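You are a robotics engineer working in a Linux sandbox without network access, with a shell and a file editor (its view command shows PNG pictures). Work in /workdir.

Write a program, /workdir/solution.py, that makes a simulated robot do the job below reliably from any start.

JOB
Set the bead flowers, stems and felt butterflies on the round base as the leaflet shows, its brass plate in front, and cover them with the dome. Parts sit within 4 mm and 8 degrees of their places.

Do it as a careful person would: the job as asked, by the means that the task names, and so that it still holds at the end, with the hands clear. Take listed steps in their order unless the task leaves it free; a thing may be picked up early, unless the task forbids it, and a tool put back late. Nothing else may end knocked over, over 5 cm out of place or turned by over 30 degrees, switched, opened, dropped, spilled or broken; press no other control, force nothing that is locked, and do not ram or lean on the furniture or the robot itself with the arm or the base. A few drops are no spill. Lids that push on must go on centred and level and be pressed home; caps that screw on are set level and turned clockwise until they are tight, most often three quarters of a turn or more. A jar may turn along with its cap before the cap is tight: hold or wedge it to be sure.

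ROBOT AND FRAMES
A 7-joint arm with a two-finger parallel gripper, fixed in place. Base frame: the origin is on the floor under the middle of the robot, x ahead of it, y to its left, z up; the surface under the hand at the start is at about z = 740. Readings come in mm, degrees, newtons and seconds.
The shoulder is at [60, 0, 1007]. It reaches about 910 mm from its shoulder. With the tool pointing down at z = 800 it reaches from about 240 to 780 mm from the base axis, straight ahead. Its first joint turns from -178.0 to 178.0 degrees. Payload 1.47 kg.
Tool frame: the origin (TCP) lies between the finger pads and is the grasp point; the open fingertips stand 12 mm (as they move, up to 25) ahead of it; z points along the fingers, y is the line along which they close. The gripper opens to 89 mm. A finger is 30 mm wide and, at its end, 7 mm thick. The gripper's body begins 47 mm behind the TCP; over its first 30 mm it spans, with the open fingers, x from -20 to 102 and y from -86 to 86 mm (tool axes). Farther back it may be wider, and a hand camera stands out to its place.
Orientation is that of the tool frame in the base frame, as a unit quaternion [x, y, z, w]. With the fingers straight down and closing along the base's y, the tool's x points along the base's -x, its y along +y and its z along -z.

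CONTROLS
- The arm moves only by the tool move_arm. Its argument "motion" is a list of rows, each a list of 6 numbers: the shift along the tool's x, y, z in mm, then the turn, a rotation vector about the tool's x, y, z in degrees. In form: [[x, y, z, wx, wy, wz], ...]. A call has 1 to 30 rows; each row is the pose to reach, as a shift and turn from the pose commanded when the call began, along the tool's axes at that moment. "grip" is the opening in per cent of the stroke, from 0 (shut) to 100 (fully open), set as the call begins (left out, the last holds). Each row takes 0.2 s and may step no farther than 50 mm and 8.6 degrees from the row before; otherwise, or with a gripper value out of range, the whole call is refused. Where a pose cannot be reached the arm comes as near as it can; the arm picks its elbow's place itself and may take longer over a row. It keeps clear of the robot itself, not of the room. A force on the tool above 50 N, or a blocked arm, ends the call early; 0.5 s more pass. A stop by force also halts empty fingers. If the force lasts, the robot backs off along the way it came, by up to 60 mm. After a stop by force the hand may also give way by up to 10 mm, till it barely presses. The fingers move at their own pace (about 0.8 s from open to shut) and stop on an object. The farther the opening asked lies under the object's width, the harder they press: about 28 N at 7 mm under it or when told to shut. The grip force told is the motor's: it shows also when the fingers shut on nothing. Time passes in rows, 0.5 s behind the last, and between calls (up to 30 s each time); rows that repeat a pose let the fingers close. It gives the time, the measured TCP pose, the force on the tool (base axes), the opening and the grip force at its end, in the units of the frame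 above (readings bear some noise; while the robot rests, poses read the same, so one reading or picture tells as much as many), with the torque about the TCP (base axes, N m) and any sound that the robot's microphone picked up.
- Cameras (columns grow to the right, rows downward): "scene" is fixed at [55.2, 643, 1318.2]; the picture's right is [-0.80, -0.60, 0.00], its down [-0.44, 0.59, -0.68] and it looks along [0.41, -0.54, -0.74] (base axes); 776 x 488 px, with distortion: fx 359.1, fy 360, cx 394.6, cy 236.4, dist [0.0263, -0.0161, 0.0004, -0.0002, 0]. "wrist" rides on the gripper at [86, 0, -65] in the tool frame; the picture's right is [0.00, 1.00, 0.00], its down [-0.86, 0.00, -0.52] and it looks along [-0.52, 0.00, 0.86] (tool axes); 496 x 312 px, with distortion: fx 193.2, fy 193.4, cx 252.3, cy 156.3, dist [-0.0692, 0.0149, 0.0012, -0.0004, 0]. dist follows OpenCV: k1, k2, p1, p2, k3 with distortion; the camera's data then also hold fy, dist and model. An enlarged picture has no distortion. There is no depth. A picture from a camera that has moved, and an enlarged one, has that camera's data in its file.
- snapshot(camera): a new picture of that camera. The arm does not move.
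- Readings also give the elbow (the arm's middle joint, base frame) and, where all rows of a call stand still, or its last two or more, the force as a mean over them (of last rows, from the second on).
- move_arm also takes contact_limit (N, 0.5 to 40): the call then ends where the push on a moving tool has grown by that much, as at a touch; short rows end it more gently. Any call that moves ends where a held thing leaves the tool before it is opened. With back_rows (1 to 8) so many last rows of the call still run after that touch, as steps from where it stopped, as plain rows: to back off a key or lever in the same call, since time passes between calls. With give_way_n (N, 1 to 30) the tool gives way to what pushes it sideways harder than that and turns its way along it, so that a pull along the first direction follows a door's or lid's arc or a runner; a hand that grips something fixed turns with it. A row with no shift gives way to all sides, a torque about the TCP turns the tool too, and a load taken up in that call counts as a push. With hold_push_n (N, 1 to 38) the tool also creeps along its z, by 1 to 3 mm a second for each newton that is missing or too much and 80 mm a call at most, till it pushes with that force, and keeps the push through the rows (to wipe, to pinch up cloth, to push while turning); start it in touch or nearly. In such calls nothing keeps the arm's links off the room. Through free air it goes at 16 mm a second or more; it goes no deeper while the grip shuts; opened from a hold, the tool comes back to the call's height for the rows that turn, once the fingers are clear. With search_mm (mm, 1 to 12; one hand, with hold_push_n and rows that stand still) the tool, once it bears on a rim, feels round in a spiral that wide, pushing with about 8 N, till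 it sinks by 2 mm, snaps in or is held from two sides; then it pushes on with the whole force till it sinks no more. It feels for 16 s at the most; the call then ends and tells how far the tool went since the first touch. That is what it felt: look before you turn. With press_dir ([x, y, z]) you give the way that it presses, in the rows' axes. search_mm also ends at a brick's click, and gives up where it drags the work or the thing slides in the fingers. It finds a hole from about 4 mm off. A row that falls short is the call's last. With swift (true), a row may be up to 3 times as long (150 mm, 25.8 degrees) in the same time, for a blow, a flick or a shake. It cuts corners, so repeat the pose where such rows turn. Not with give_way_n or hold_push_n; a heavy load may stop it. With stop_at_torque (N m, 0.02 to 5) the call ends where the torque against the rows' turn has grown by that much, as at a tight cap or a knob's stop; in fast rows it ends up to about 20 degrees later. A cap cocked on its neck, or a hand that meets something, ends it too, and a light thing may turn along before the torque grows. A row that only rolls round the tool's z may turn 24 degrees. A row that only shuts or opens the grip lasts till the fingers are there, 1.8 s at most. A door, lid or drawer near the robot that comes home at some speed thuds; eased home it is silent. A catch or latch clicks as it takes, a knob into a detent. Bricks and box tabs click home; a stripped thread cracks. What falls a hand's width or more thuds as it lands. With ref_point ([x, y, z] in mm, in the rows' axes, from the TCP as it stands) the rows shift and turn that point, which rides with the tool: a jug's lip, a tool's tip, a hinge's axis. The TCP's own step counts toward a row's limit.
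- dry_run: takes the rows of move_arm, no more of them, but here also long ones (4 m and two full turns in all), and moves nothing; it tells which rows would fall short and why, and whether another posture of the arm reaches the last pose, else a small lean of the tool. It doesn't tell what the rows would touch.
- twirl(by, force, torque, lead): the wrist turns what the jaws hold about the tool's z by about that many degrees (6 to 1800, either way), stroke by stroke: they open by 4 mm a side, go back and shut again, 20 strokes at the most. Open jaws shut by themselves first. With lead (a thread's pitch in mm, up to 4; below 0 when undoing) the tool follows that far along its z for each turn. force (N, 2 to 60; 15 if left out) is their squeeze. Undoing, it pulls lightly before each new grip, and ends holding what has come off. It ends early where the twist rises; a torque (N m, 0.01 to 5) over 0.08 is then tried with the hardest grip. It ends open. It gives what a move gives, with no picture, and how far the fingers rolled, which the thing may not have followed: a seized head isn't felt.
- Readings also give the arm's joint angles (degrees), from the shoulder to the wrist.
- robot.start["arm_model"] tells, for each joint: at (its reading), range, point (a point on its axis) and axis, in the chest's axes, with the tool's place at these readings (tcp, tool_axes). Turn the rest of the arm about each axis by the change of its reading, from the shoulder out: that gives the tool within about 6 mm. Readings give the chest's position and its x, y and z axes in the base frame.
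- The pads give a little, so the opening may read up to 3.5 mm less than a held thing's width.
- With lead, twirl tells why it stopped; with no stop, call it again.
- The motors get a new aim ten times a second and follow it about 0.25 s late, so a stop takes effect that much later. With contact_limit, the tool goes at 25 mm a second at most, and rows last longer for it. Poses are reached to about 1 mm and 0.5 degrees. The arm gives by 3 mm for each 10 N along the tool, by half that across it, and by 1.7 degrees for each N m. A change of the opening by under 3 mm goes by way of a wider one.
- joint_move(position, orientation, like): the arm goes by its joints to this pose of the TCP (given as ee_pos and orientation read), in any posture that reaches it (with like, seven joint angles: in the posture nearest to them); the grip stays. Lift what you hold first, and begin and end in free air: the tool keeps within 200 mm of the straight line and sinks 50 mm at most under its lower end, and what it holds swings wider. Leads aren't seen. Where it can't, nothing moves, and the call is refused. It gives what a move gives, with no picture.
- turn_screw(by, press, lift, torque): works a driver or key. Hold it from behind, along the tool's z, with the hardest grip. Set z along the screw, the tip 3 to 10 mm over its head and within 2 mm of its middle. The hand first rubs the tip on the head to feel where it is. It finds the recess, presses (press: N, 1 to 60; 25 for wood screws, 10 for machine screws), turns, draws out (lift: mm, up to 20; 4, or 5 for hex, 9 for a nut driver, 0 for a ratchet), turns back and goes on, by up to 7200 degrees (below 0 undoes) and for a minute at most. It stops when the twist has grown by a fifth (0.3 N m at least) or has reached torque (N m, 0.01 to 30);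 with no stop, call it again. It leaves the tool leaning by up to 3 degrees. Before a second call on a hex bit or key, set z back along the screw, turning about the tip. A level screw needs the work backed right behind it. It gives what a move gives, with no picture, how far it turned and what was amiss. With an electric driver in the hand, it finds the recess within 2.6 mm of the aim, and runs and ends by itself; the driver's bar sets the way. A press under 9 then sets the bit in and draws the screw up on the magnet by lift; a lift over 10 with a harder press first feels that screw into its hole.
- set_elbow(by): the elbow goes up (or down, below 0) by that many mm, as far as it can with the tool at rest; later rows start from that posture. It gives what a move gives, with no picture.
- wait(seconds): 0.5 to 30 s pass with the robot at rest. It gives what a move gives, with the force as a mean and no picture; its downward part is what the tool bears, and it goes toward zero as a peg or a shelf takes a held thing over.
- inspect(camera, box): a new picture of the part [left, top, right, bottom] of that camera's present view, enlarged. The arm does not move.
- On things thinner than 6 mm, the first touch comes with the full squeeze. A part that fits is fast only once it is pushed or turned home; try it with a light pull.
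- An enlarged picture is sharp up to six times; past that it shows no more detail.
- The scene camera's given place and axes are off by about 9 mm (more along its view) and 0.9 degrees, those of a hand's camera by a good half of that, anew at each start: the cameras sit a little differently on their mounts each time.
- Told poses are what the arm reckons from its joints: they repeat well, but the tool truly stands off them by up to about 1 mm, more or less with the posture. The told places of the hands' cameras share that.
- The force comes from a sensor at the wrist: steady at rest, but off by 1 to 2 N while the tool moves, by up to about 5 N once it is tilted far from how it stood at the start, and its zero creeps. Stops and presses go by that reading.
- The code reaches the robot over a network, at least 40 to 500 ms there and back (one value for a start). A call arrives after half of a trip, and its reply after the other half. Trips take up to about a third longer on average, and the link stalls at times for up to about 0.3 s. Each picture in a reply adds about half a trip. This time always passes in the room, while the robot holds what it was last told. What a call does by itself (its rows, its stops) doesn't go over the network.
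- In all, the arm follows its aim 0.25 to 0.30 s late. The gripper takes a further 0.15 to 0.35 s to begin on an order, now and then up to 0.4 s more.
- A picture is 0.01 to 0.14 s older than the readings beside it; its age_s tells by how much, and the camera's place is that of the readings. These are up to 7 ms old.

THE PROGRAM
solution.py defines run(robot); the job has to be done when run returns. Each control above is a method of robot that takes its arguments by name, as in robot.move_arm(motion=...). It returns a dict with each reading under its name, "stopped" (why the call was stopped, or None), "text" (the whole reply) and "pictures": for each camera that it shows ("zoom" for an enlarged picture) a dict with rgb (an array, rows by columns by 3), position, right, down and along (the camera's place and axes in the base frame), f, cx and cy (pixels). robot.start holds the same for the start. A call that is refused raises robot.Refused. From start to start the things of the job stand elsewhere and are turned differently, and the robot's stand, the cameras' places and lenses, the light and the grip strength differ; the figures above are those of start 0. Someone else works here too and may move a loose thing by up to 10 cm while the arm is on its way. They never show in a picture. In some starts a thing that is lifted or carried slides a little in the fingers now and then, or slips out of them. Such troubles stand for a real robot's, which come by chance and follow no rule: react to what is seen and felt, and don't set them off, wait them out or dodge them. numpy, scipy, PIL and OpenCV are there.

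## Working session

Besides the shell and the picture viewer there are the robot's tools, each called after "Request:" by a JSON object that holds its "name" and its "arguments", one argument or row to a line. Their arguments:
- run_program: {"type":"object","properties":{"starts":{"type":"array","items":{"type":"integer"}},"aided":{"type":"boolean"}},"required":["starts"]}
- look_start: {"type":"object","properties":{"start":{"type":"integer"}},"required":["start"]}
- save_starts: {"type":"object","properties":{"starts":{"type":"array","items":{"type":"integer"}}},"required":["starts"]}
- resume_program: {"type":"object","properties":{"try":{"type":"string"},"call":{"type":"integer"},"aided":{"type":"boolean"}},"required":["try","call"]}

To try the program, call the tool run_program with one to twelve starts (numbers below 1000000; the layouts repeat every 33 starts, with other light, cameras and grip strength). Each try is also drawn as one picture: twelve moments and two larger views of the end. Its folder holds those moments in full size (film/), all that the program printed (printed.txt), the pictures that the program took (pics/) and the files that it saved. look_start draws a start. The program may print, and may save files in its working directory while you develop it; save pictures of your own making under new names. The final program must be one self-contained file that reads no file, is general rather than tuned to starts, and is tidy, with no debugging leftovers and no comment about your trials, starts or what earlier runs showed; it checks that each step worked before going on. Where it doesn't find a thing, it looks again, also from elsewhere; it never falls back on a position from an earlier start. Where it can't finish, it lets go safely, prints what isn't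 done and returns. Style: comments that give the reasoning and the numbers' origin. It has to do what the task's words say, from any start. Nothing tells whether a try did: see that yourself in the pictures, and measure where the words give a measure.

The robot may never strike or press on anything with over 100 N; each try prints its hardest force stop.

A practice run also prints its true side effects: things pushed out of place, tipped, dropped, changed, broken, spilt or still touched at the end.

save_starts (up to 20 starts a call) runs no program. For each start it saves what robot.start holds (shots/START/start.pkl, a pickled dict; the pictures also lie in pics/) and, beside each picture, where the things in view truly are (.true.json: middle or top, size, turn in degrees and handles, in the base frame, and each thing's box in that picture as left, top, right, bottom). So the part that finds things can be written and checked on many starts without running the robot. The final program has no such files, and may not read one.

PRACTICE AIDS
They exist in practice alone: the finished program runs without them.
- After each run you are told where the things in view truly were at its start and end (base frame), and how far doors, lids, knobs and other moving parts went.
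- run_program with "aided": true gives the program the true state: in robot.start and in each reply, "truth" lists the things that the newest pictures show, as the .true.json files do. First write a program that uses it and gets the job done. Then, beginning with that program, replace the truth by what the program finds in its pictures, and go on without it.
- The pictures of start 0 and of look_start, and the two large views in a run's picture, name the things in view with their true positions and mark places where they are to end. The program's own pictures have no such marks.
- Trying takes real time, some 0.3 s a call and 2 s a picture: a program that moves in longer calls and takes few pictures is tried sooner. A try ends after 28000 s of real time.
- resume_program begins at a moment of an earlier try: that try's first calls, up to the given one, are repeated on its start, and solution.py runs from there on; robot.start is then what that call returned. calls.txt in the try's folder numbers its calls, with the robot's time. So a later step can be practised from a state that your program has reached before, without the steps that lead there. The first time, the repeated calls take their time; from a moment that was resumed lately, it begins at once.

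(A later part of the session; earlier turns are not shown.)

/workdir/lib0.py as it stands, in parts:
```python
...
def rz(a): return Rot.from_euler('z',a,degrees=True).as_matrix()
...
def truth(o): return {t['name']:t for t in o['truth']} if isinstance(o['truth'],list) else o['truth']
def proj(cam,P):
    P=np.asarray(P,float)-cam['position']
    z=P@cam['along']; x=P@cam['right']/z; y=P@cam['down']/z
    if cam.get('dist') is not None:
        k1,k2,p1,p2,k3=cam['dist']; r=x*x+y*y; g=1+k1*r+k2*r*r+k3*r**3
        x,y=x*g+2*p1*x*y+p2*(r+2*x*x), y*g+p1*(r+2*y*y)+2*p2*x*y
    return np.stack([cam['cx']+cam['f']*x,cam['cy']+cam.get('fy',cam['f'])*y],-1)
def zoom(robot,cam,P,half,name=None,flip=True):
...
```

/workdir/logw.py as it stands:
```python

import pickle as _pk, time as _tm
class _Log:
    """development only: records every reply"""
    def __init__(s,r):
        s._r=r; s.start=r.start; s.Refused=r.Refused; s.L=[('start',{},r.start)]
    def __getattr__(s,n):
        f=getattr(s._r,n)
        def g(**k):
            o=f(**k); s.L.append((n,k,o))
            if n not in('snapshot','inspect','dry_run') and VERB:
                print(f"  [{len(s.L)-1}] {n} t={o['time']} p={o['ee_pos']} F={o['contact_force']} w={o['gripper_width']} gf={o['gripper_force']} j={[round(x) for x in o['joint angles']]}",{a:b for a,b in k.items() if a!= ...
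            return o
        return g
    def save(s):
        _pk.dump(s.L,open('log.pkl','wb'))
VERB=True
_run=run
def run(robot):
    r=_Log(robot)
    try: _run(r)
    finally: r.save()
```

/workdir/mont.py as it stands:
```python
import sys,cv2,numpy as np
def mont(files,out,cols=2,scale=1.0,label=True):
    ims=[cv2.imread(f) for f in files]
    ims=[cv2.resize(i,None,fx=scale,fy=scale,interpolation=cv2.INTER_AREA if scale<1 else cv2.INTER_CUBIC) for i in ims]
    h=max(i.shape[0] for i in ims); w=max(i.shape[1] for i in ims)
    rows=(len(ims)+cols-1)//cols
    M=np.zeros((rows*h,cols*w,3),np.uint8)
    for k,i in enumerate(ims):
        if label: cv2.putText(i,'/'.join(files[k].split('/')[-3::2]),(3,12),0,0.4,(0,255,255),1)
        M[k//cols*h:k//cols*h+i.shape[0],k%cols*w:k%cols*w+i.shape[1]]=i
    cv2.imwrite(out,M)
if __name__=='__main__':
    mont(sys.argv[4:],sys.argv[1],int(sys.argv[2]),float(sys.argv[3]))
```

Request:
{"name": "run_program", "arguments": {
  "starts": [0,5,8],
  "aided": true
}}

```text
start 0: the program ran to its end; ended at 39 s after 39 calls; force stops 0; side effects: none; picture: runs/007_start0/film.png
truly, at the start (base frame, mm): round walnut base middle [449.0, 414.0, 765.0], turned -45.0 degrees; red bead flower middle [498.0, 159.0, 765.0], turned -45.0 degrees; yellow bead flower middle [544.0, 113.0, 765.0], turned -45.0 degrees; pink bead flower middle [436.0, 213.0, 765.0], turned -139.0 degrees; short brass stem middle [201.0, 456.0, 776.0], turned -45.0 degrees; orange felt butterfly middle [283.0, 658.0, 781.0], turned -45.0 degrees; medium brass stem middle [163.0, 495.0, 788.0], turned -45.0 degrees; blue felt butterfly middle [251.0, 541.0, 781.0], turned -45.0 degrees; long brass stem middle [240.0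, 417.0, 800.0], turned -45.0 degrees; purple felt butterfly middle [364.0, 576.0, 781.0], turned -45.0 degrees; clear display dome middle [622.0, 248.0, 831.0], turned -45.0 degrees; grey bead board middle [414.0, 378.0, 757.0], turned -45.0 degrees; dome display leaflet middle [587.0, 593.0, 873.0], turned -44.0 degrees
truly, at the end (base frame, mm): round walnut base middle [449.0, 414.0, 765.0], turned -45.0 degrees; red bead flower middle [498.0, 159.0, 765.0], turned -45.0 degrees; yellow bead flower middle [544.0, 113.0, 765.0], turned -45.0 degrees; pink bead flower middle [436.0, 213.0, 765.0], turned -139.0 degrees; short brass stem middle [201.0, 456.0, 776.0], turned -45.0 degrees; orange felt butterfly middle [283.0, 658.0, 781.0], turned -45.0 degrees; medium brass stem middle [163.0, 495.0, 788.0], turned -45.0 degrees; blue felt butterfly middle [251.0, 541.0, 781.0], turned -45.0 degrees; long brass stem middle [240.0, 417.0, 800.0], turned -45.0 degrees; purple felt butterfly middle [364.0, 576.0, 781.0], turned -45.0 degrees; clear display dome middle [622.0, 248.0, 831.0], turned -45.0 degrees; grey bead board middle [414.0, 378.0, 757.0], turned -45.0 degrees; dome display leaflet middle [587.0, 593.0, 873.0], turned -44.0 degrees
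.0, 765.0], 'size': [31.0, 31.0, 31.0], 'yaw': -45.0, 'tilt': 0, 'foot_top_z': [750.0, 781.0]}, {'name': 'yellow bead flower', 'centre': [544.0, 113.0, 765.0], 'size': [31.0, 31.0, 31.0], 'yaw': -45.0, 'tilt': 0, 'foot_top_z': [750.0, 781.0]}, {'name': 'pink bead flower', 'centre': [436.0, 213.0, 765.0], 'size': [31.0, 31.0, 31.0], 'yaw': -139.0, 'tilt': 0, 'foot_top_z': [750.0, 781.0]}, {'name': 'short brass stem', 'centre': [201.0, 456.0, 776.0], 'size': [14.0, 13.0, 52.0], 'yaw': -45.0, 'tilt': 0, 'foot_top_z': [750.0, 801.0]}, {'name': 'orange felt butterfly', 'centre': [283.0, 658.0, 781.0], 'size': [62.0, 48.0, 34.0], 'yaw': -45.0, 'tilt': 0, 'foot_top_z': [764.0, 798.0]}, {'name': 'medium brass stem', 'centre': [163.0, 495.0, 788.0], 'size': [14.0, 13.0, 76.0], 'yaw': -45.0, 'tilt': 0, 'foot_top_z': [750.0, 825.0]}, {'name': 'blue felt butterfly', 'centre': [251.0, 541.0, 781.0], 'size': [62.0, 48.0, 34.0], 'yaw': -45.0, 'tilt': 0, 'foot_top_z': [764.0, 798.0]}, {'name': 'long brass stem', 'centre': [240.0, 417.0, 800.0], 'size': [14.0, 13.0, 100.0], 'yaw': -45.0, 'tilt': 0, 'foot_top_z': [750.0, 850.0]}, {'name': 'purple felt butterfly', 'centre': [364.0, 576.0, 781.0], 'size': [62.0, 48.0, 34.0], 'yaw': -45.0, 'tilt': 0, 'foot_top_z': [764.0, 798.0]}, {'name': 'clear display dome', 'centre': [622.0, 248.0, 831.0], 'size': [181.0, 181.0, 162.0], 'yaw': -45.0, 'tilt': 0, 'foot_top_z': [750.0, 911.0]}, {'name': 'grey bead board', 'centre': [414.0, 378.0, 757.0], 'size': [740.0, 330.0, 35.0], 'yaw': -45.0, 'tilt': 0, 'foot_top_z': [740.0, 775.0]}, {'name': 'dome display leaflet', 'centre': [587.0, 593.0, 873.0], 'size': [420.0, 193.0, 265.0], 'yaw': -44.0, 'tilt': 0, 'foot_top_z': [740.0, 1005.0]}], 'pictures': {}}
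  [29] move_arm t=25.6 p=[449.1, 413.3, 879.6] F=[0.2, 0.0, 0.3] w=88.8 gf=0.0 j=[65, 25, -21, 100, 10, 57, 25] {} 
  [30] move_arm t=27.5 p=[449.1, 413.3, 879.8] F=[0.1, 0.0, 0.1] w=88.8 gf=0.1 j=[65, 25, -21, 100, 10, 56, 25] {'grip': 100} 
  [32] move_arm t=30.4 p=[449.1, 413.3, 879.8] F=[0.0, -0.1, 0.2] w=61.9 gf=0.1 j=[65, 25, -21, 100, 10, 56, 25] {'grip': 70} 
  [34] move_arm t=33.3 p=[449.1, 413.3, 879.8] F=[0.1, -0.1, 0.1] w=30.7 gf=0.1 j=[65, 25, -21, 100, 10, 56, 25] {'grip': 35} 
  [36] move_arm t=35.9 p=[449.1, 413.3, 879.8] F=[0.1, -0.1, 0.0] w=12.7 gf=0.0 j=[65, 25, -21, 100, 10, 56, 25] {'grip': 15} 
  [38] move_arm t=38.7 p=[449.1, 413.3, 879.8] F=[0.0, -0.2, 0.1] w=0.0 gf=22.8 j=[65, 25, -21, 100, 10, 56, 25] {'grip': 0}

start 5: the program ran to its end; ended at 35 s after 39 calls; force stops 0; side effects: none; picture: runs/007_start5/film.png
truly, at the start (base frame, mm): round walnut base middle [414.0, 378.0, 765.0], turned -45.0 degrees; red bead flower middle [463.0, 124.0, 765.0], turned -45.0 degrees; yellow bead flower middle [509.0, 78.0, 765.0], turned -45.0 degrees; pink bead flower middle [417.0, 170.0, 765.0], turned -45.0 degrees; short brass stem middle [166.0, 421.0, 776.0], turned -45.0 degrees; orange felt butterfly middle [247.0, 622.0, 781.0], turned -45.0 degrees; medium brass stem middle [127.0, 460.0, 788.0], turned -45.0 degrees; blue felt butterfly middle [216.0, 506.0, 781.0], turned -45.0 degrees; long brass stem middle [205.0, 382.0, 800.0], turned -45.0 degrees; purple felt butterfly middle [329.0, 541.0, 781.0], turned -45.0 degrees; clear display dome middle [587.0, 212.0, 831.0], turned -45.0 degrees; grey bead board middle [378.0, 343.0, 757.0], turned -45.0 degrees; dome display leaflet middle [552.0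, 569.0, 873.0], turned -42.0 degrees
truly, at the end (base frame, mm): round walnut base middle [414.0, 378.0, 765.0], turned -45.0 degrees; red bead flower middle [463.0, 124.0, 765.0], turned -45.0 degrees; pink bead flower middle [417.0, 170.0, 765.0], turned -45.0 degrees; short brass stem middle [166.0, 421.0, 776.0], turned -45.0 degrees; orange felt butterfly middle [247.0, 622.0, 781.0], turned -45.0 degrees; medium brass stem middle [127.0, 460.0, 788.0], turned -45.0 degrees; blue felt butterfly middle [216.0, 506.0, 781.0], turned -45.0 degrees; long brass stem middle [205.0, 382.0, 800.0], turned -45.0 degrees; purple felt butterfly middle [329.0, 541.0, 781.0], turned -45.0 degrees; clear display dome middle [587.0, 212.0, 831.0], turned -45.0 degrees; grey bead board middle [378.0, 343.0, 757.0], turned -45.0 degrees; dome display leaflet middle [552.0, 569.0, 873.0], turned -42.0 degrees
0, 124.0, 765.0], 'size': [31.0, 31.0, 31.0], 'yaw': -45.0, 'tilt': 0, 'foot_top_z': [750.0, 781.0]}, {'name': 'yellow bead flower', 'centre': [509.0, 78.0, 765.0], 'size': [31.0, 31.0, 31.0], 'yaw': -45.0, 'tilt': 0, 'foot_top_z': [750.0, 781.0]}, {'name': 'pink bead flower', 'centre': [417.0, 170.0, 765.0], 'size': [31.0, 31.0, 31.0], 'yaw': -45.0, 'tilt': 0, 'foot_top_z': [750.0, 781.0]}, {'name': 'short brass stem', 'centre': [166.0, 421.0, 776.0], 'size': [14.0, 13.0, 52.0], 'yaw': -45.0, 'tilt': 0, 'foot_top_z': [750.0, 801.0]}, {'name': 'orange felt butterfly', 'centre': [247.0, 622.0, 781.0], 'size': [62.0, 48.0, 34.0], 'yaw': -45.0, 'tilt': 0, 'foot_top_z': [764.0, 798.0]}, {'name': 'medium brass stem', 'centre': [127.0, 460.0, 788.0], 'size': [14.0, 13.0, 76.0], 'yaw': -45.0, 'tilt': 0, 'foot_top_z': [750.0, 825.0]}, {'name': 'blue felt butterfly', 'centre': [216.0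, 506.0, 781.0], 'size': [62.0, 48.0, 34.0], 'yaw': -45.0, 'tilt': 0, 'foot_top_z': [764.0, 798.0]}, {'name': 'long brass stem', 'centre': [205.0, 382.0, 800.0], 'size': [14.0, 13.0, 100.0], 'yaw': -45.0, 'tilt': 0, 'foot_top_z': [750.0, 850.0]}, {'name': 'purple felt butterfly', 'centre': [329.0, 541.0, 781.0], 'size': [62.0, 48.0, 34.0], 'yaw': -45.0, 'tilt': 0, 'foot_top_z': [764.0, 798.0]}, {'name': 'clear display dome', 'centre': [587.0, 212.0, 831.0], 'size': [181.0, 181.0, 162.0], 'yaw': -45.0, 'tilt': 0, 'foot_top_z': [750.0, 911.0]}, {'name': 'grey bead board', 'centre': [378.0, 343.0, 757.0], 'size': [740.0, 330.0, 35.0], 'yaw': -45.0, 'tilt': 0, 'foot_top_z': [740.0, 775.0]}, {'name': 'dome display leaflet', 'centre': [552.0, 569.0, 873.0], 'size': [420.0, 193.0, 265.0], 'yaw': -42.0, 'tilt': 0, 'foot_top_z': [740.0, 1005.0]}], 'pictures': {}}
  [29] move_arm t=22.2 p=[414.0, 378.2, 880.7] F=[-0.2, -0.2, 0.4] w=88.9 gf=0.0 j=[64, 15, -19, 113, 6, 52, 27] {} 
  [30] move_arm t=24.1 p=[414.2, 378.3, 880.3] F=[0.1, 0.3, 0.2] w=88.9 gf=0.1 j=[64, 15, -19, 113, 6, 52, 27] {'grip': 100} 
  [32] move_arm t=26.7 p=[414.2, 378.3, 880.3] F=[-0.1, 0.2, 0.2] w=62.0 gf=0.0 j=[64, 15, -19, 113, 6, 52, 27] {'grip': 70} 
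  [34] move_arm t=29.3 p=[414.2, 378.3, 880.3] F=[0.0, 0.3, -0.2] w=30.8 gf=0.0 j=[64, 15, -19, 113, 6, 52, 27] {'grip': 35} 
  [36] move_arm t=32.0 p=[414.2, 378.3, 880.3] F=[0.3, 0.5, -0.1] w=12.9 gf=0.1 j=[64, 15, -19, 113, 6, 52, 27] {'grip': 15} 
  [38] move_arm t=34.4 p=[414.2, 378.3, 880.3] F=[0.3, 0.6, -0.3] w=0.0 gf=20.3 j=[64, 15, -19, 113, 6, 52, 27] {'grip': 0}

start 8: the program ran to its end; ended at 44 s after 39 calls; force stops 0; side effects: none; picture: runs/007_start8/film.png
truly, at the start (base frame, mm): round walnut base middle [387.0, 437.0, 765.0], turned -146.0 degrees; red bead flower middle [463.0, 195.0, 765.0], turned -45.0 degrees; yellow bead flower middle [509.0, 149.0, 765.0], turned -45.0 degrees; pink bead flower middle [417.0, 240.0, 765.0], turned -45.0 degrees; short brass stem middle [166.0, 491.0, 776.0], turned -45.0 degrees; orange felt butterfly middle [247.0, 693.0, 781.0], turned -45.0 degrees; medium brass stem middle [127.0, 530.0, 788.0], turned -45.0 degrees; blue felt butterfly middle [216.0, 576.0, 781.0], turned -45.0 degrees; long brass stem middle [205.0, 453.0, 800.0], turned -45.0 degrees; purple felt butterfly middle [329.0, 612.0, 781.0], turned -45.0 degrees; clear display dome middle [587.0, 283.0, 831.0], turned -45.0 degrees; grey bead board middle [378.0, 414.0, 757.0], turned -45.0 degrees; dome display leaflet middle [545.0, 646.0, 873.0], turned -43.0 degrees
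truly, at the end (base frame, mm): round walnut base middle [387.0, 437.0, 765.0], turned -146.0 degrees; red bead flower middle [463.0, 195.0, 765.0], turned -45.0 degrees; yellow bead flower middle [509.0, 149.0, 765.0], turned -45.0 degrees; pink bead flower middle [417.0, 240.0, 765.0], turned -45.0 degrees; short brass stem middle [166.0, 491.0, 776.0], turned -45.0 degrees; orange felt butterfly middle [247.0, 693.0, 781.0], turned -45.0 degrees; medium brass stem middle [127.0, 530.0, 788.0], turned -45.0 degrees; blue felt butterfly middle [216.0, 576.0, 781.0], turned -45.0 degrees; long brass stem middle [205.0, 453.0, 800.0], turned -45.0 degrees; purple felt butterfly middle [329.0, 612.0, 781.0], turned -45.0 degrees; clear display dome middle [587.0, 283.0, 831.0], turned -45.0 degrees; grey bead board middle [378.0, 414.0, 757.0], turned -45.0 degrees; dome display leaflet middle [545.0, 646.0, 873.0], turned -43.0 degrees
63.0, 195.0, 765.0], 'size': [31.0, 31.0, 31.0], 'yaw': -45.0, 'tilt': 0, 'foot_top_z': [750.0, 781.0]}, {'name': 'yellow bead flower', 'centre': [509.0, 149.0, 765.0], 'size': [31.0, 31.0, 31.0], 'yaw': -45.0, 'tilt': 0, 'foot_top_z': [750.0, 781.0]}, {'name': 'pink bead flower', 'centre': [417.0, 240.0, 765.0], 'size': [31.0, 31.0, 31.0], 'yaw': -45.0, 'tilt': 0, 'foot_top_z': [750.0, 781.0]}, {'name': 'short brass stem', 'centre': [166.0, 491.0, 776.0], 'size': [14.0, 13.0, 52.0], 'yaw': -45.0, 'tilt': 0, 'foot_top_z': [750.0, 801.0]}, {'name': 'orange felt butterfly', 'centre': [247.0, 693.0, 781.0], 'size': [62.0, 48.0, 34.0], 'yaw': -45.0, 'tilt': 0, 'foot_top_z': [764.0, 798.0]}, {'name': 'medium brass stem', 'centre': [127.0, 530.0, 788.0], 'size': [14.0, 13.0, 76.0], 'yaw': -45.0, 'tilt': 0, 'foot_top_z': [750.0, 825.0]}, {'name':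 'blue felt butterfly', 'centre': [216.0, 576.0, 781.0], 'size': [62.0, 48.0, 34.0], 'yaw': -45.0, 'tilt': 0, 'foot_top_z': [764.0, 798.0]}, {'name': 'long brass stem', 'centre': [205.0, 453.0, 800.0], 'size': [14.0, 13.0, 100.0], 'yaw': -45.0, 'tilt': 0, 'foot_top_z': [750.0, 850.0]}, {'name': 'purple felt butterfly', 'centre': [329.0, 612.0, 781.0], 'size': [62.0, 48.0, 34.0], 'yaw': -45.0, 'tilt': 0, 'foot_top_z': [764.0, 798.0]}, {'name': 'clear display dome', 'centre': [587.0, 283.0, 831.0], 'size': [181.0, 181.0, 162.0], 'yaw': -45.0, 'tilt': 0, 'foot_top_z': [750.0, 911.0]}, {'name': 'grey bead board', 'centre': [378.0, 414.0, 757.0], 'size': [740.0, 330.0, 35.0], 'yaw': -45.0, 'tilt': 0, 'foot_top_z': [740.0, 775.0]}, {'name': 'dome display leaflet', 'centre': [545.0, 646.0, 873.0], 'size': [420.0, 193.0, 265.0], 'yaw': -43.0, 'tilt': 0, 'foot_top_z': [740.0, 1005.0]}], 'pictures': {}}
  [29] move_arm t=29.1 p=[387.3, 436.7, 880.1] F=[0.2, -0.1, -0.1] w=88.8 gf=0.0 j=[63, 20, -11, 107, 4, 54, 35] {} 
  [30] move_arm t=31.1 p=[387.2, 436.6, 880.2] F=[0.3, 0.1, 0.0] w=88.8 gf=0.0 j=[63, 20, -11, 107, 4, 54, 35] {'grip': 100} 
  [32] move_arm t=34.0 p=[387.2, 436.6, 880.2] F=[0.2, 0.1, 0.0] w=62.0 gf=0.0 j=[63, 20, -11, 107, 4, 54, 35] {'grip': 70} 
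  [34] move_arm t=37.1 p=[387.2, 436.6, 880.2] F=[0.2, 0.2, 0.1] w=30.8 gf=0.0 j=[63, 20, -11, 107, 4, 54, 35] {'grip': 35} 
  [36] move_arm t=40.0 p=[387.2, 436.6, 880.2] F=[0.1, 0.2, 0.1] w=12.8 gf=0.0 j=[63, 20, -11, 107, 4, 54, 35] {'grip': 15} 
  [38] move_arm t=42.9 p=[387.2, 436.6, 880.2] F=[0.1, 0.4, 0.1] w=0.0 gf=22.3 j=[63, 20, -11, 107, 4, 54, 35] {'grip': 0}
```

```bash
cd /workdir; grep -v truth runs/007_start0/printed.txt | grep move_arm | cut -c1-140 | head -12; grep -o "^{'stopped.\{600\}" runs/007_start0/printed.txt; python3 mont.py m.png 4 0.9 runs/007_start0/pics/*zoom.png $(ls runs/007_start0/pics/*wrist.png | tail -4)
python3 - <<'E'
import re
s=open('logw.py').read()
s=s.replace('print(f"  [','_P(f"  [').replace("VERB=True","""VERB=True
_F=open('trace.txt','w')
def _P(*a,**k):
    _print(*a,file=_F); _F.flush()
import builtins as _b
_print=_b.print
def print(*a,**k):
    _P(*a); _print(*a)
""")
open('logw.py','w').write(s)
E
```

```text
  [1] move_arm t=1.9 p=[448.7, 414.1, 980.1] F=[0.1, 0.0, 0.0] w=88.8 gf=0.2 j=[40, 19, 8, 91, -3, 70, -146] {'grip': 100} 
  [4] move_arm t=4.3 p=[467.7, 419.0, 869.7] F=[0.2, 0.0, -0.3] w=88.8 gf=0.2 j=[39, 28, 8, 97, -4, 56, -146] {'grip': 100} 
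  [7] move_arm t=6.5 p=[390.4, 398.4, 850.3] F=[-0.2, 0.4, -0.2] w=88.8 gf=0.1 j=[47, 12, 5, 127, -20, 31, -127] {'grip': 100} 
  [10] move_arm t=9.4 p=[449.4, 413.6, 870.0] F=[0.0, 0.1, 0.0] w=88.8 gf=0.1 j=[46, 24, 0, 101, 0, 55, -103] {'grip': 100} 
  [13] move_arm t=12.4 p=[449.2, 413.5, 930.6] F=[-0.1, -0.2, -0.4] w=88.8 gf=0.1 j=[51, 21, -5, 96, 2, 63, -60] {'grip': 100} 
  [16] move_arm t=14.8 p=[448.9, 413.2, 890.2] F=[-0.1, 0.0, 0.2] w=88.8 gf=0.0 j=[41, 18, 0, 111, 25, 45, -80] {'grip': 100} 
  [19] move_arm t=18.0 p=[448.8, 413.8, 879.6] F=[-0.2, 0.3, -0.5] w=88.8 gf=0.1 j=[58, 24, -13, 100, 6, 56, -17] {'grip': 100} 
  [22] move_arm t=21.0 p=[448.9, 413.8, 880.0] F=[0.0, -0.1, -0.7] w=88.8 gf=0.0 j=[63, 25, -19, 100, 9, 56, 26] {'grip': 100} 
  [25] move_arm t=23.3 p=[449.0, 413.7, 930.1] F=[-0.3, 0.3, -0.1] w=88.8 gf=0.1 j=[73, 11, -24, 116, -11, 38, 43] {'grip': 100} 
  [29] move_arm t=25.6 p=[449.1, 413.3, 879.6] F=[0.2, 0.0, 0.3] w=88.8 gf=0.0 j=[65, 25, -21, 100, 10, 57, 25] {} 
  [30] move_arm t=27.5 p=[449.1, 413.3, 879.8] F=[0.1, 0.0, 0.1] w=88.8 gf=0.1 j=[65, 25, -21, 100, 10, 56, 25] {'grip': 100} 
  [32] move_arm t=30.4 p=[449.1, 413.3, 879.8] F=[0.0, -0.1, 0.2] w=61.9 gf=0.1 j=[65, 25, -21, 100, 10, 56, 25] {'grip': 70} 
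{'stopped': None, 'text': 'would fall short: row 2 (row 2: the arm is stretched; short by 267.0 mm and 0.0 degrees; no clear posture reaches the last pose from here)', 'would fall short': 'row 2 (row 2: the arm is stretched; short by 267.0 mm and 0.0 degrees; no clear posture reaches the last pose from here)', 'truth': [{'name': 'round walnut base', 'centre': [449.0, 414.0, 765.0], 'size': [200.0, 200.0, 30.0], 'yaw': -45.0, 'tilt': 0, 'foot_top_z': [750.0, 780.0]}, {'name': 'red bead flower', 'centre': [498.0, 159.0, 765.0], 'size': [31.0, 31.0, 31.0], 'yaw': -45.0, 'tilt': 0, 'foot_top_z': [750.0, 78
```

View /workdir/m.png

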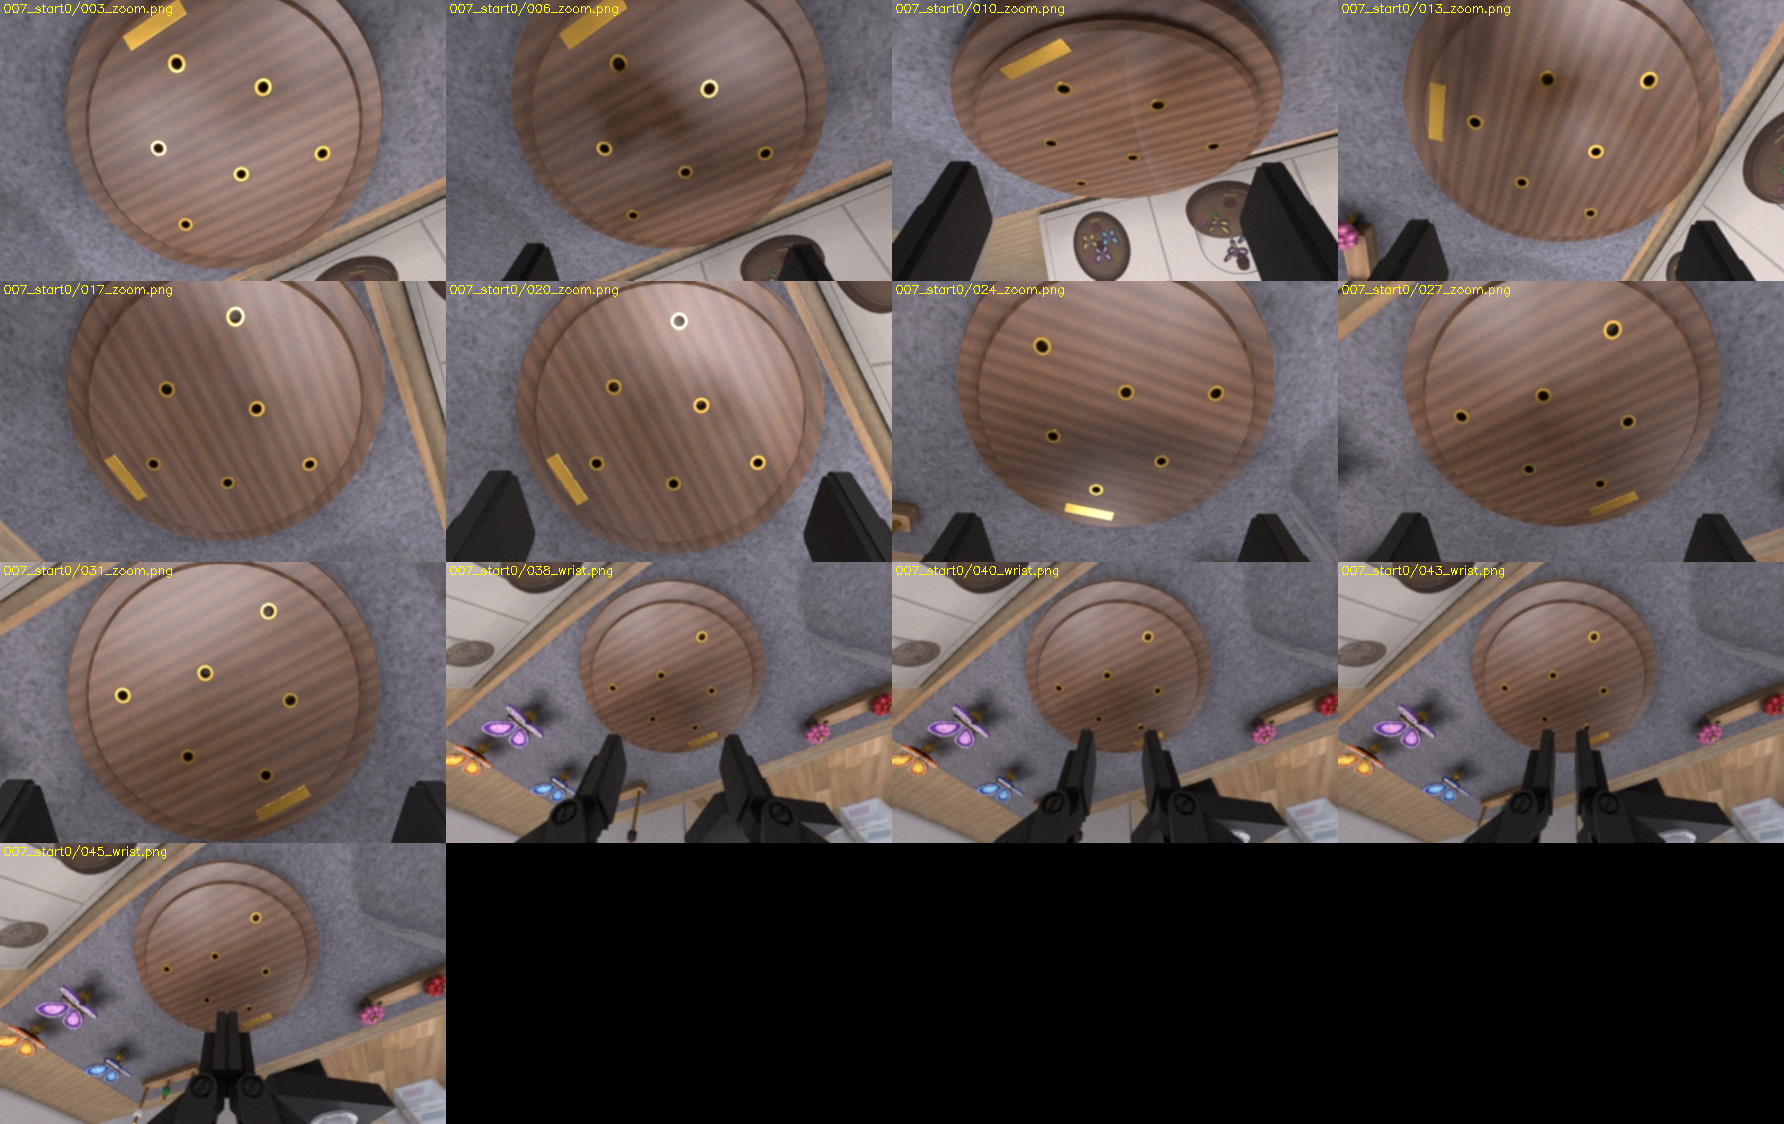

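```bash
cd /workdir; cat > cal0.py <<'E'
import pickle,numpy as np,cv2,sys
from scipy.optimize import least_squares
from scipy.ndimage import map_coordinates, gaussian_filter
from lib0 import *
def ortho(cam,c,z,half,res):
    n=int(2*half/res)+1
    g=(np.arange(n)-(n-1)/2)*res
    X,Y=np.meshgrid(c[0]+g,c[1]+g)
    uv=proj(cam,np.stack([X,Y,np.full_like(X,z)],-1)).astype(np.float32)
    return cv2.remap(cam['rgb'],uv[...,0],uv[...,1],cv2.INTER_CUBIC).astype(np.float32),g
def ringk(r0,r1,res):
    n=int(8/res); g=np.arange(-n,n+1)*res; r=np.hypot(*np.meshgrid(g,g)); k=((r>=r0)&(r<r1)).astype(np.float32); return k/k.sum()
def holes(cam,c):
    res=.5; im,g=ortho(cam,c,780,95,res)
    L=np.log(im[...,:2].mean(-1)+8)
    s=cv2.filter2D(L,-1,ringk(3.6,4.6,res)-ringk(0,2.5,res)); s[cv2.erode((im.sum(-1)>0).astype(np.uint8),np.ones((21,21)))==0]=0
    s[np.hypot(*np.meshgrid(g,g))>78]=0
    mx=(s==cv2.dilate(s,np.ones((21,21))))&(s>.3)
    out=[]
    for i,j in sorted(zip(*np.nonzero(mx)),key=lambda t:-s[t])[:6]:
        p=np.array([c[0]+g[j],c[1]+g[i]])
        lum=gaussian_filter(cam['rgb'][...,:2].astype(float).mean(-1),.6)
        for it in range(2):
            th=np.arange(32)*np.pi/16; d=np.stack([np.cos(th),np.sin(th)],-1); r=np.arange(1.5,5,.05)
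            P=p+d[:,None]*r[None,:,None]; uv=proj(cam,np.concatenate([P,np.full(P.shape[:2]+(1,),780)],-1))
            v=map_coordinates(lum,[uv[...,1],uv[...,0]],order=3); gr=np.gradient(v,axis=1)
            rr=r[gr.argmax(1)]
            sol=least_squares(lambda x:d@x[:2]+x[2]-rr,[0,0,3],loss='soft_l1',f_scale=.1).x
            p=p+sol[:2]
        out.append((p,sol[2],s[i,j]))
    return out
NOM=np.array([[0,-55],[-50,45],[50,45],[-36,-20],[36,-20],[0,28.]])
def corr(cam,x):
    A=np.stack([cam['right'],cam['down'],cam['along']],1)
    U,_,V=np.linalg.svd(A);A=U@V
    A2=A@Rot.from_rotvec(x[3:],degrees=True).as_matrix()
    return dict(cam,position=cam['position']+A@x[:3],right=A2[:,0],down=A2[:,1],along=A2[:,2])
if __name__=='__main__':
  for run in sys.argv[1:]:
    L=pickle.load(open(run+'/log.pkl','rb'))
    T=truth(L[0][2])['round walnut base']; c=np.array(T['centre'][:2]); yaw=T['yaw']
    obs=[]
    for n,k,o in L:
        if n=='inspect':
            cam=o['pictures']['zoom']; H=holes(cam,c)
            W=NOM@rz(yaw)[:2,:2].T+c
            for p,r,s in H:
                d=np.linalg.norm(W-p,axis=1)
                if d.min()<13: obs.append((cam,d.argmin(),proj(cam,[*p,780]),r))
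    def f(x):
        P=x[7:].reshape(6,2); r=[]
        for cam,i,uv,_ in obs:
            cc=corr(cam,x[:6]); Q=np.array([*P[i],x[6]])
            r.append((proj(cc,Q)-uv)*((Q-cc['position'])@cc['along'])/cc['f'])
        return np.concatenate(r)
    s=least_squares(f,np.r_[np.zeros(6),780,W.ravel()],loss='soft_l1',f_scale=.3)
    print(run,len(obs),'rms',np.sqrt((s.fun**2).mean()).round(3),'cal',s.x[:6].round(2),'z',s.x[6].round(2),'r',np.median([o[3] for o in obs]))
    print(((s.x[7:].reshape(6,2)-c)@rz(yaw)[:2,:2]).round(2).tolist())
    J=s.jac; print('sd',(np.sqrt(np.diag(np.linalg.inv(J.T@J)))*.2)[:7].round(2))
    r=s.fun.reshape(-1,2); ids=[id(o[0]) for o in obs]
    print([r[np.array(ids)==u].mean(0).round(2).tolist() for u in dict.fromkeys(ids)])
E
python3 cal0.py runs/007_start{0,5,8}
```

```text
runs/007_start0 53 rms 0.086 cal [-0.29 -0.75  6.35 -0.06  0.11 -0.22] z 780.43 r 3.0146413659392413
[[0.19, -53.34], [-50.12, 34.92], [50.26, 35.1], [-35.99, -18.26], [36.26, -18.11], [0.08, 21.95]]
sd [0.2  0.24 0.27 0.05 0.05 0.07 0.22]
[[0.01, 0.06], [0.11, 0.07], [-0.12, 0.04], [0.04, 0.02], [-0.13, -0.11], [-0.01, -0.02], [-0.09, -0.02], [0.08, -0.07], [0.13, 0.04]]
runs/007_start5 41 rms 0.094 cal [-2.18 -3.9   0.09  0.06  0.06 -0.68] z 780.58 r 3.160092559331346
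[[-0.45, -53.87], [-50.83, 34.52], [49.66, 34.61], [-36.7, -18.71], [35.65, -18.52], [-0.56, 21.58]]
sd [0.24 0.26 0.33 0.05 0.06 0.08 0.25]
[[-0.09, 0.04], [0.1, -0.03], [0.06, 0.02], [-0.11, 0.09], [0.05, -0.02], [-0.08, -0.01], [-0.12, -0.21], [0.08, 0.01], [0.06, 0.01]]
runs/007_start8 53 rms 0.077 cal [-0.41 -2.87  2.29  0.18 -0.25 -0.51] z 780.84 r 2.8983314041651993
[[0.05, -53.74], [-50.88, 33.83], [49.22, 34.83], [-36.34, -19.03], [35.74, -18.33], [-0.71, 21.33]]
sd [0.19 0.25 0.28 0.05 0.05 0.07 0.23]
[[-0.04, -0.0], [0.07, -0.02], [0.08, 0.01], [0.04, -0.02], [0.05, 0.06], [-0.14, 0.07], [-0.05, 0.08], [-0.07, -0.12], [0.07, -0.06]]
```

```bash
cd /workdir; cat > meas.py <<'E'
import json,glob,cv2,numpy as np
from cal0 import *
def load(f):
    c=json.load(open(f[:-4]+'.json')); c={k:(np.array(v) if isinstance(v,list) else v) for k,v in c.items()}; c['rgb']=cv2.imread(f)[...,::-1].copy(); return c
def plane(cam,O,e1,e2,w,h,s):
    x=np.arange(-w*s,w*s)/s; y=np.arange(h[1]*s,h[0]*s,-1)/s
    X,Y=np.meshgrid(x,y); P=np.array(O)+X[...,None]*e1+Y[...,None]*e2
    uv=proj(cam,P).astype(np.float32)
    im=cv2.remap(cam['rgb'],uv[...,0],uv[...,1],cv2.INTER_CUBIC)[...,::-1].copy()
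    im=(255*(im/255.)**.7).astype(np.uint8)
    for t in range(-100,1000,5):
        if -w<=t<w:
            im[::6,int((t+w)*s)]=(0,255,255) if t%10==0 else (255,255,0)
            if t%10==0: cv2.putText(im,str(t),(int((t+w)*s),10),0,.35,(0,255,255))
        if h[0]<t<=h[1]:
            im[int((h[1]-t)*s),::6]=(0,255,255) if t%10==0 else (255,255,0)
            if t%10==0: cv2.putText(im,str(t),(0,int((h[1]-t)*s)),0,.35,(0,255,255))
    return im
def side(cam,xy,w,h,s):
    d=np.array([*xy,0])-cam['position']; d[2]=0; d/=np.linalg.norm(d)
    return plane(cam,[*xy,0],np.array([d[1],-d[0],0]),np.array([0,0,1.]),w,h,s)
def tile(ims,cols):
    h=max(i.shape[0] for i in ims); w=max(i.shape[1] for i in ims); rows=(len(ims)+cols-1)//cols
    M=np.zeros((rows*h,cols*w,3),np.uint8)
    for k,i in enumerate(ims): M[k//cols*h:k//cols*h+i.shape[0],k%cols*w:k%cols*w+i.shape[1]]=i
    return M
if __name__=='__main__':
    Z=sorted(glob.glob('runs/006_start0/pics/*zoom.png'))
    names='L00 L01 L02 L10 L11 L12 L20 L21 L22 B0 B1 B2 Fr0 Fr1 Fp0 Fp1 D0 D1 D2 S0 S1 S2 U0 U1 U2 U3'.split()
    x=np.array([-0.29,-0.75,6.35,-0.06,0.11,-0.22])
    C={n:corr(load(f),x) for n,f in zip(names,Z)}
    f=np.array([1,1,0])/2**.5; rt=np.array([1,-1,0])/2**.5
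    ims=[side(C['Fp0'],(436,213),24,(745,785),12),side(C['S0'],(201.3,456),36,(745,805),8),side(C['U0'],(251,541),36,(745,805),8),side(C['D1'],(622,247.6),24,(875,915),12),
     plane(C['U2'],[251,541,790],rt,f,36,(-28,32),8),plane(C['U1'],[251,541,790],rt,f,36,(-28,32),8)]
    cv2.imwrite('m.png',tile(ims,3))
E
python3 meas.py
```

```text
(no output)
```

View /workdir/m.png

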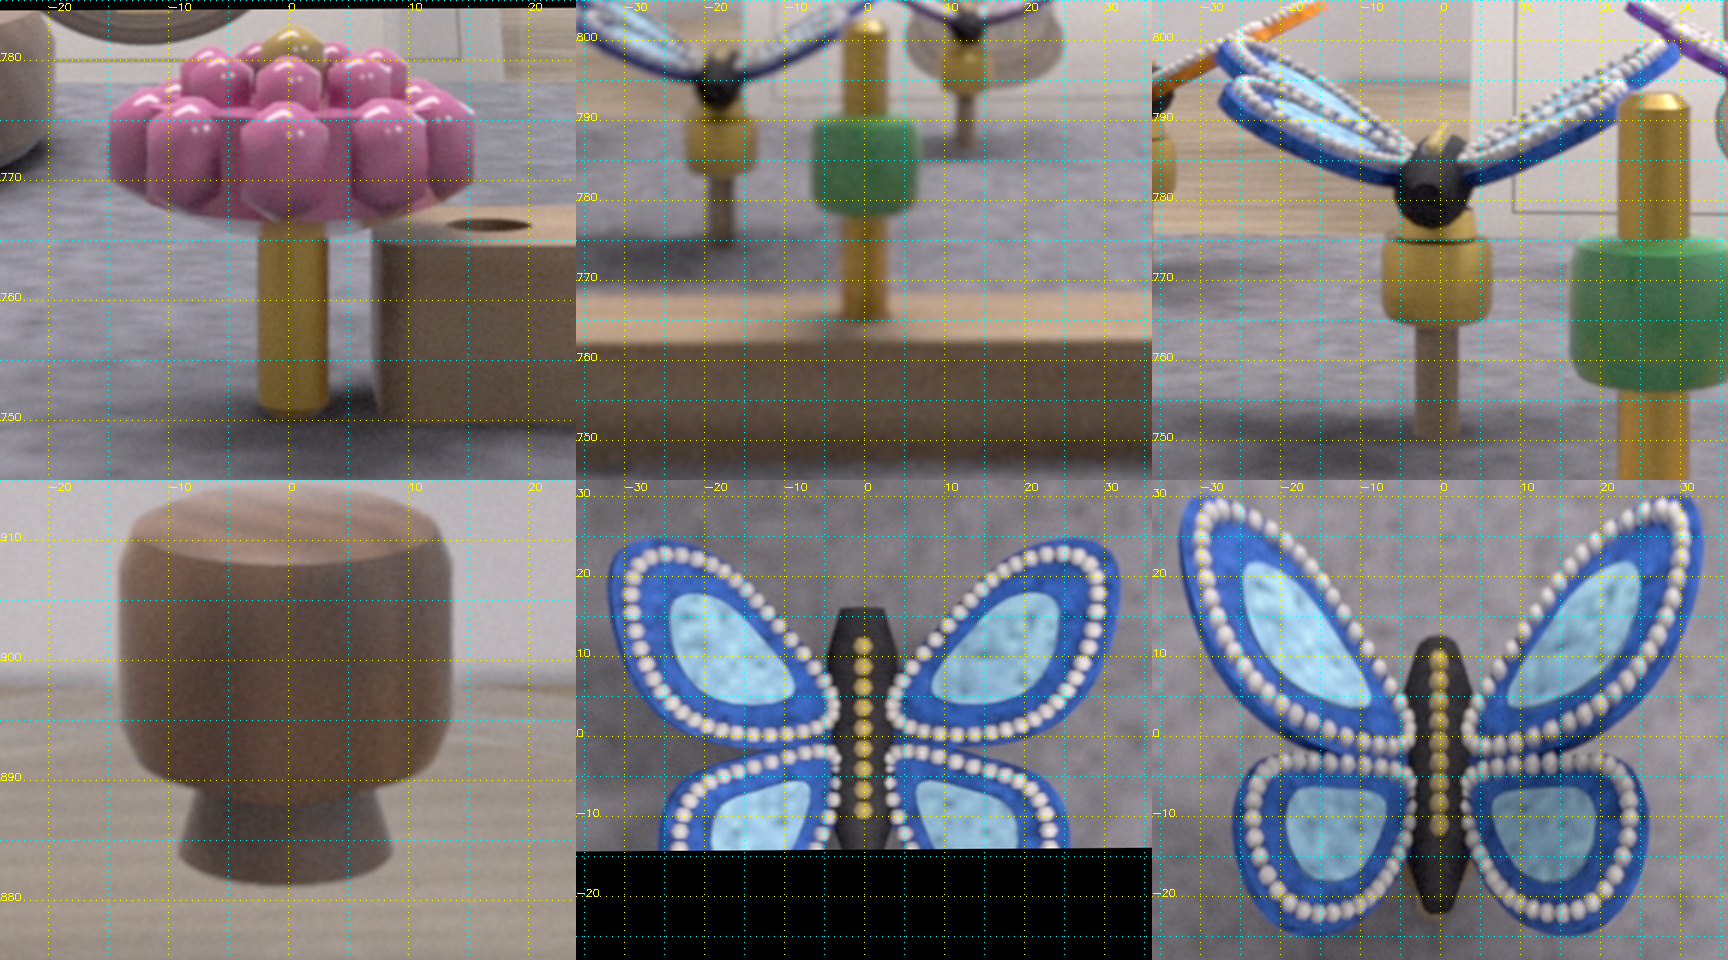

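```bash
cd /workdir; python3 - <<'E'
import pickle,numpy as np
from scipy.spatial.transform import Rotation as Rot
for s in (0,5,8):
    L=pickle.load(open(f'runs/007_start{s}/log.pkl','rb'))
    M=[]
    for (n,k,o),(n2,k2,o2) in zip(L,L[1:]):
        if n=='move_arm' and n2=='snapshot':
            c=o2['pictures']['wrist']; R=Rot.from_quat(o['orientation']).as_matrix()
            M.append(np.r_[R.T@(c['position']-o['ee_pos']),R.T@c['along'],R.T@c['right']])
    print(np.mean(M,0).round(4),np.std(M,0).round(3)); print(o2.keys(), c['dist'],c['cx'],c['cy'],c['fy'])
print(L[2][2].keys(),L[3][2].keys())
E
python3 mont.py m.png 2 1 runs/007_start5/film/{05,08}*.png
```

```text
[ 8.63886e+01  8.98000e-02 -6.50382e+01 -5.17000e-01  7.00000e-04
  8.56000e-01  1.20000e-03  1.00000e+00 -1.00000e-04] [0.302 0.291 0.165 0.001 0.001 0.    0.    0.    0.001]
dict_keys(['stopped', 'text', 'taken', 'truth', 'pictures']) [-0.0692  0.0149  0.0012 -0.0004  0.    ] 252.3 156.3 193.4
[ 8.62358e+01  3.04000e-02 -6.52924e+01 -5.17200e-01 -6.00000e-04
  8.55900e-01 -1.00000e-04  1.00000e+00  7.00000e-04] [0.297 0.402 0.129 0.002 0.001 0.001 0.001 0.    0.001]
dict_keys(['stopped', 'text', 'taken', 'truth', 'pictures']) [-0.0692  0.0149  0.0012 -0.0004  0.    ] 252.3 156.3 193.4
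[ 8.64117e+01 -1.68600e-01 -6.54303e+01 -5.16700e-01 -2.00000e-04
  8.56200e-01  8.00000e-04  1.00000e+00  7.00000e-04] [0.461 0.335 0.269 0.001 0.002 0.001 0.001 0.    0.002]
dict_keys(['stopped', 'text', 'taken', 'truth', 'pictures']) [-0.0692  0.0149  0.0012 -0.0004  0.    ] 252.3 156.3 193.4
dict_keys(['stopped', 'text', 'taken', 'truth', 'pictures']) dict_keys(['stopped', 'text', '2.49 times; it has an f, cx and cy of its own', 'truth', 'pictures'])
```

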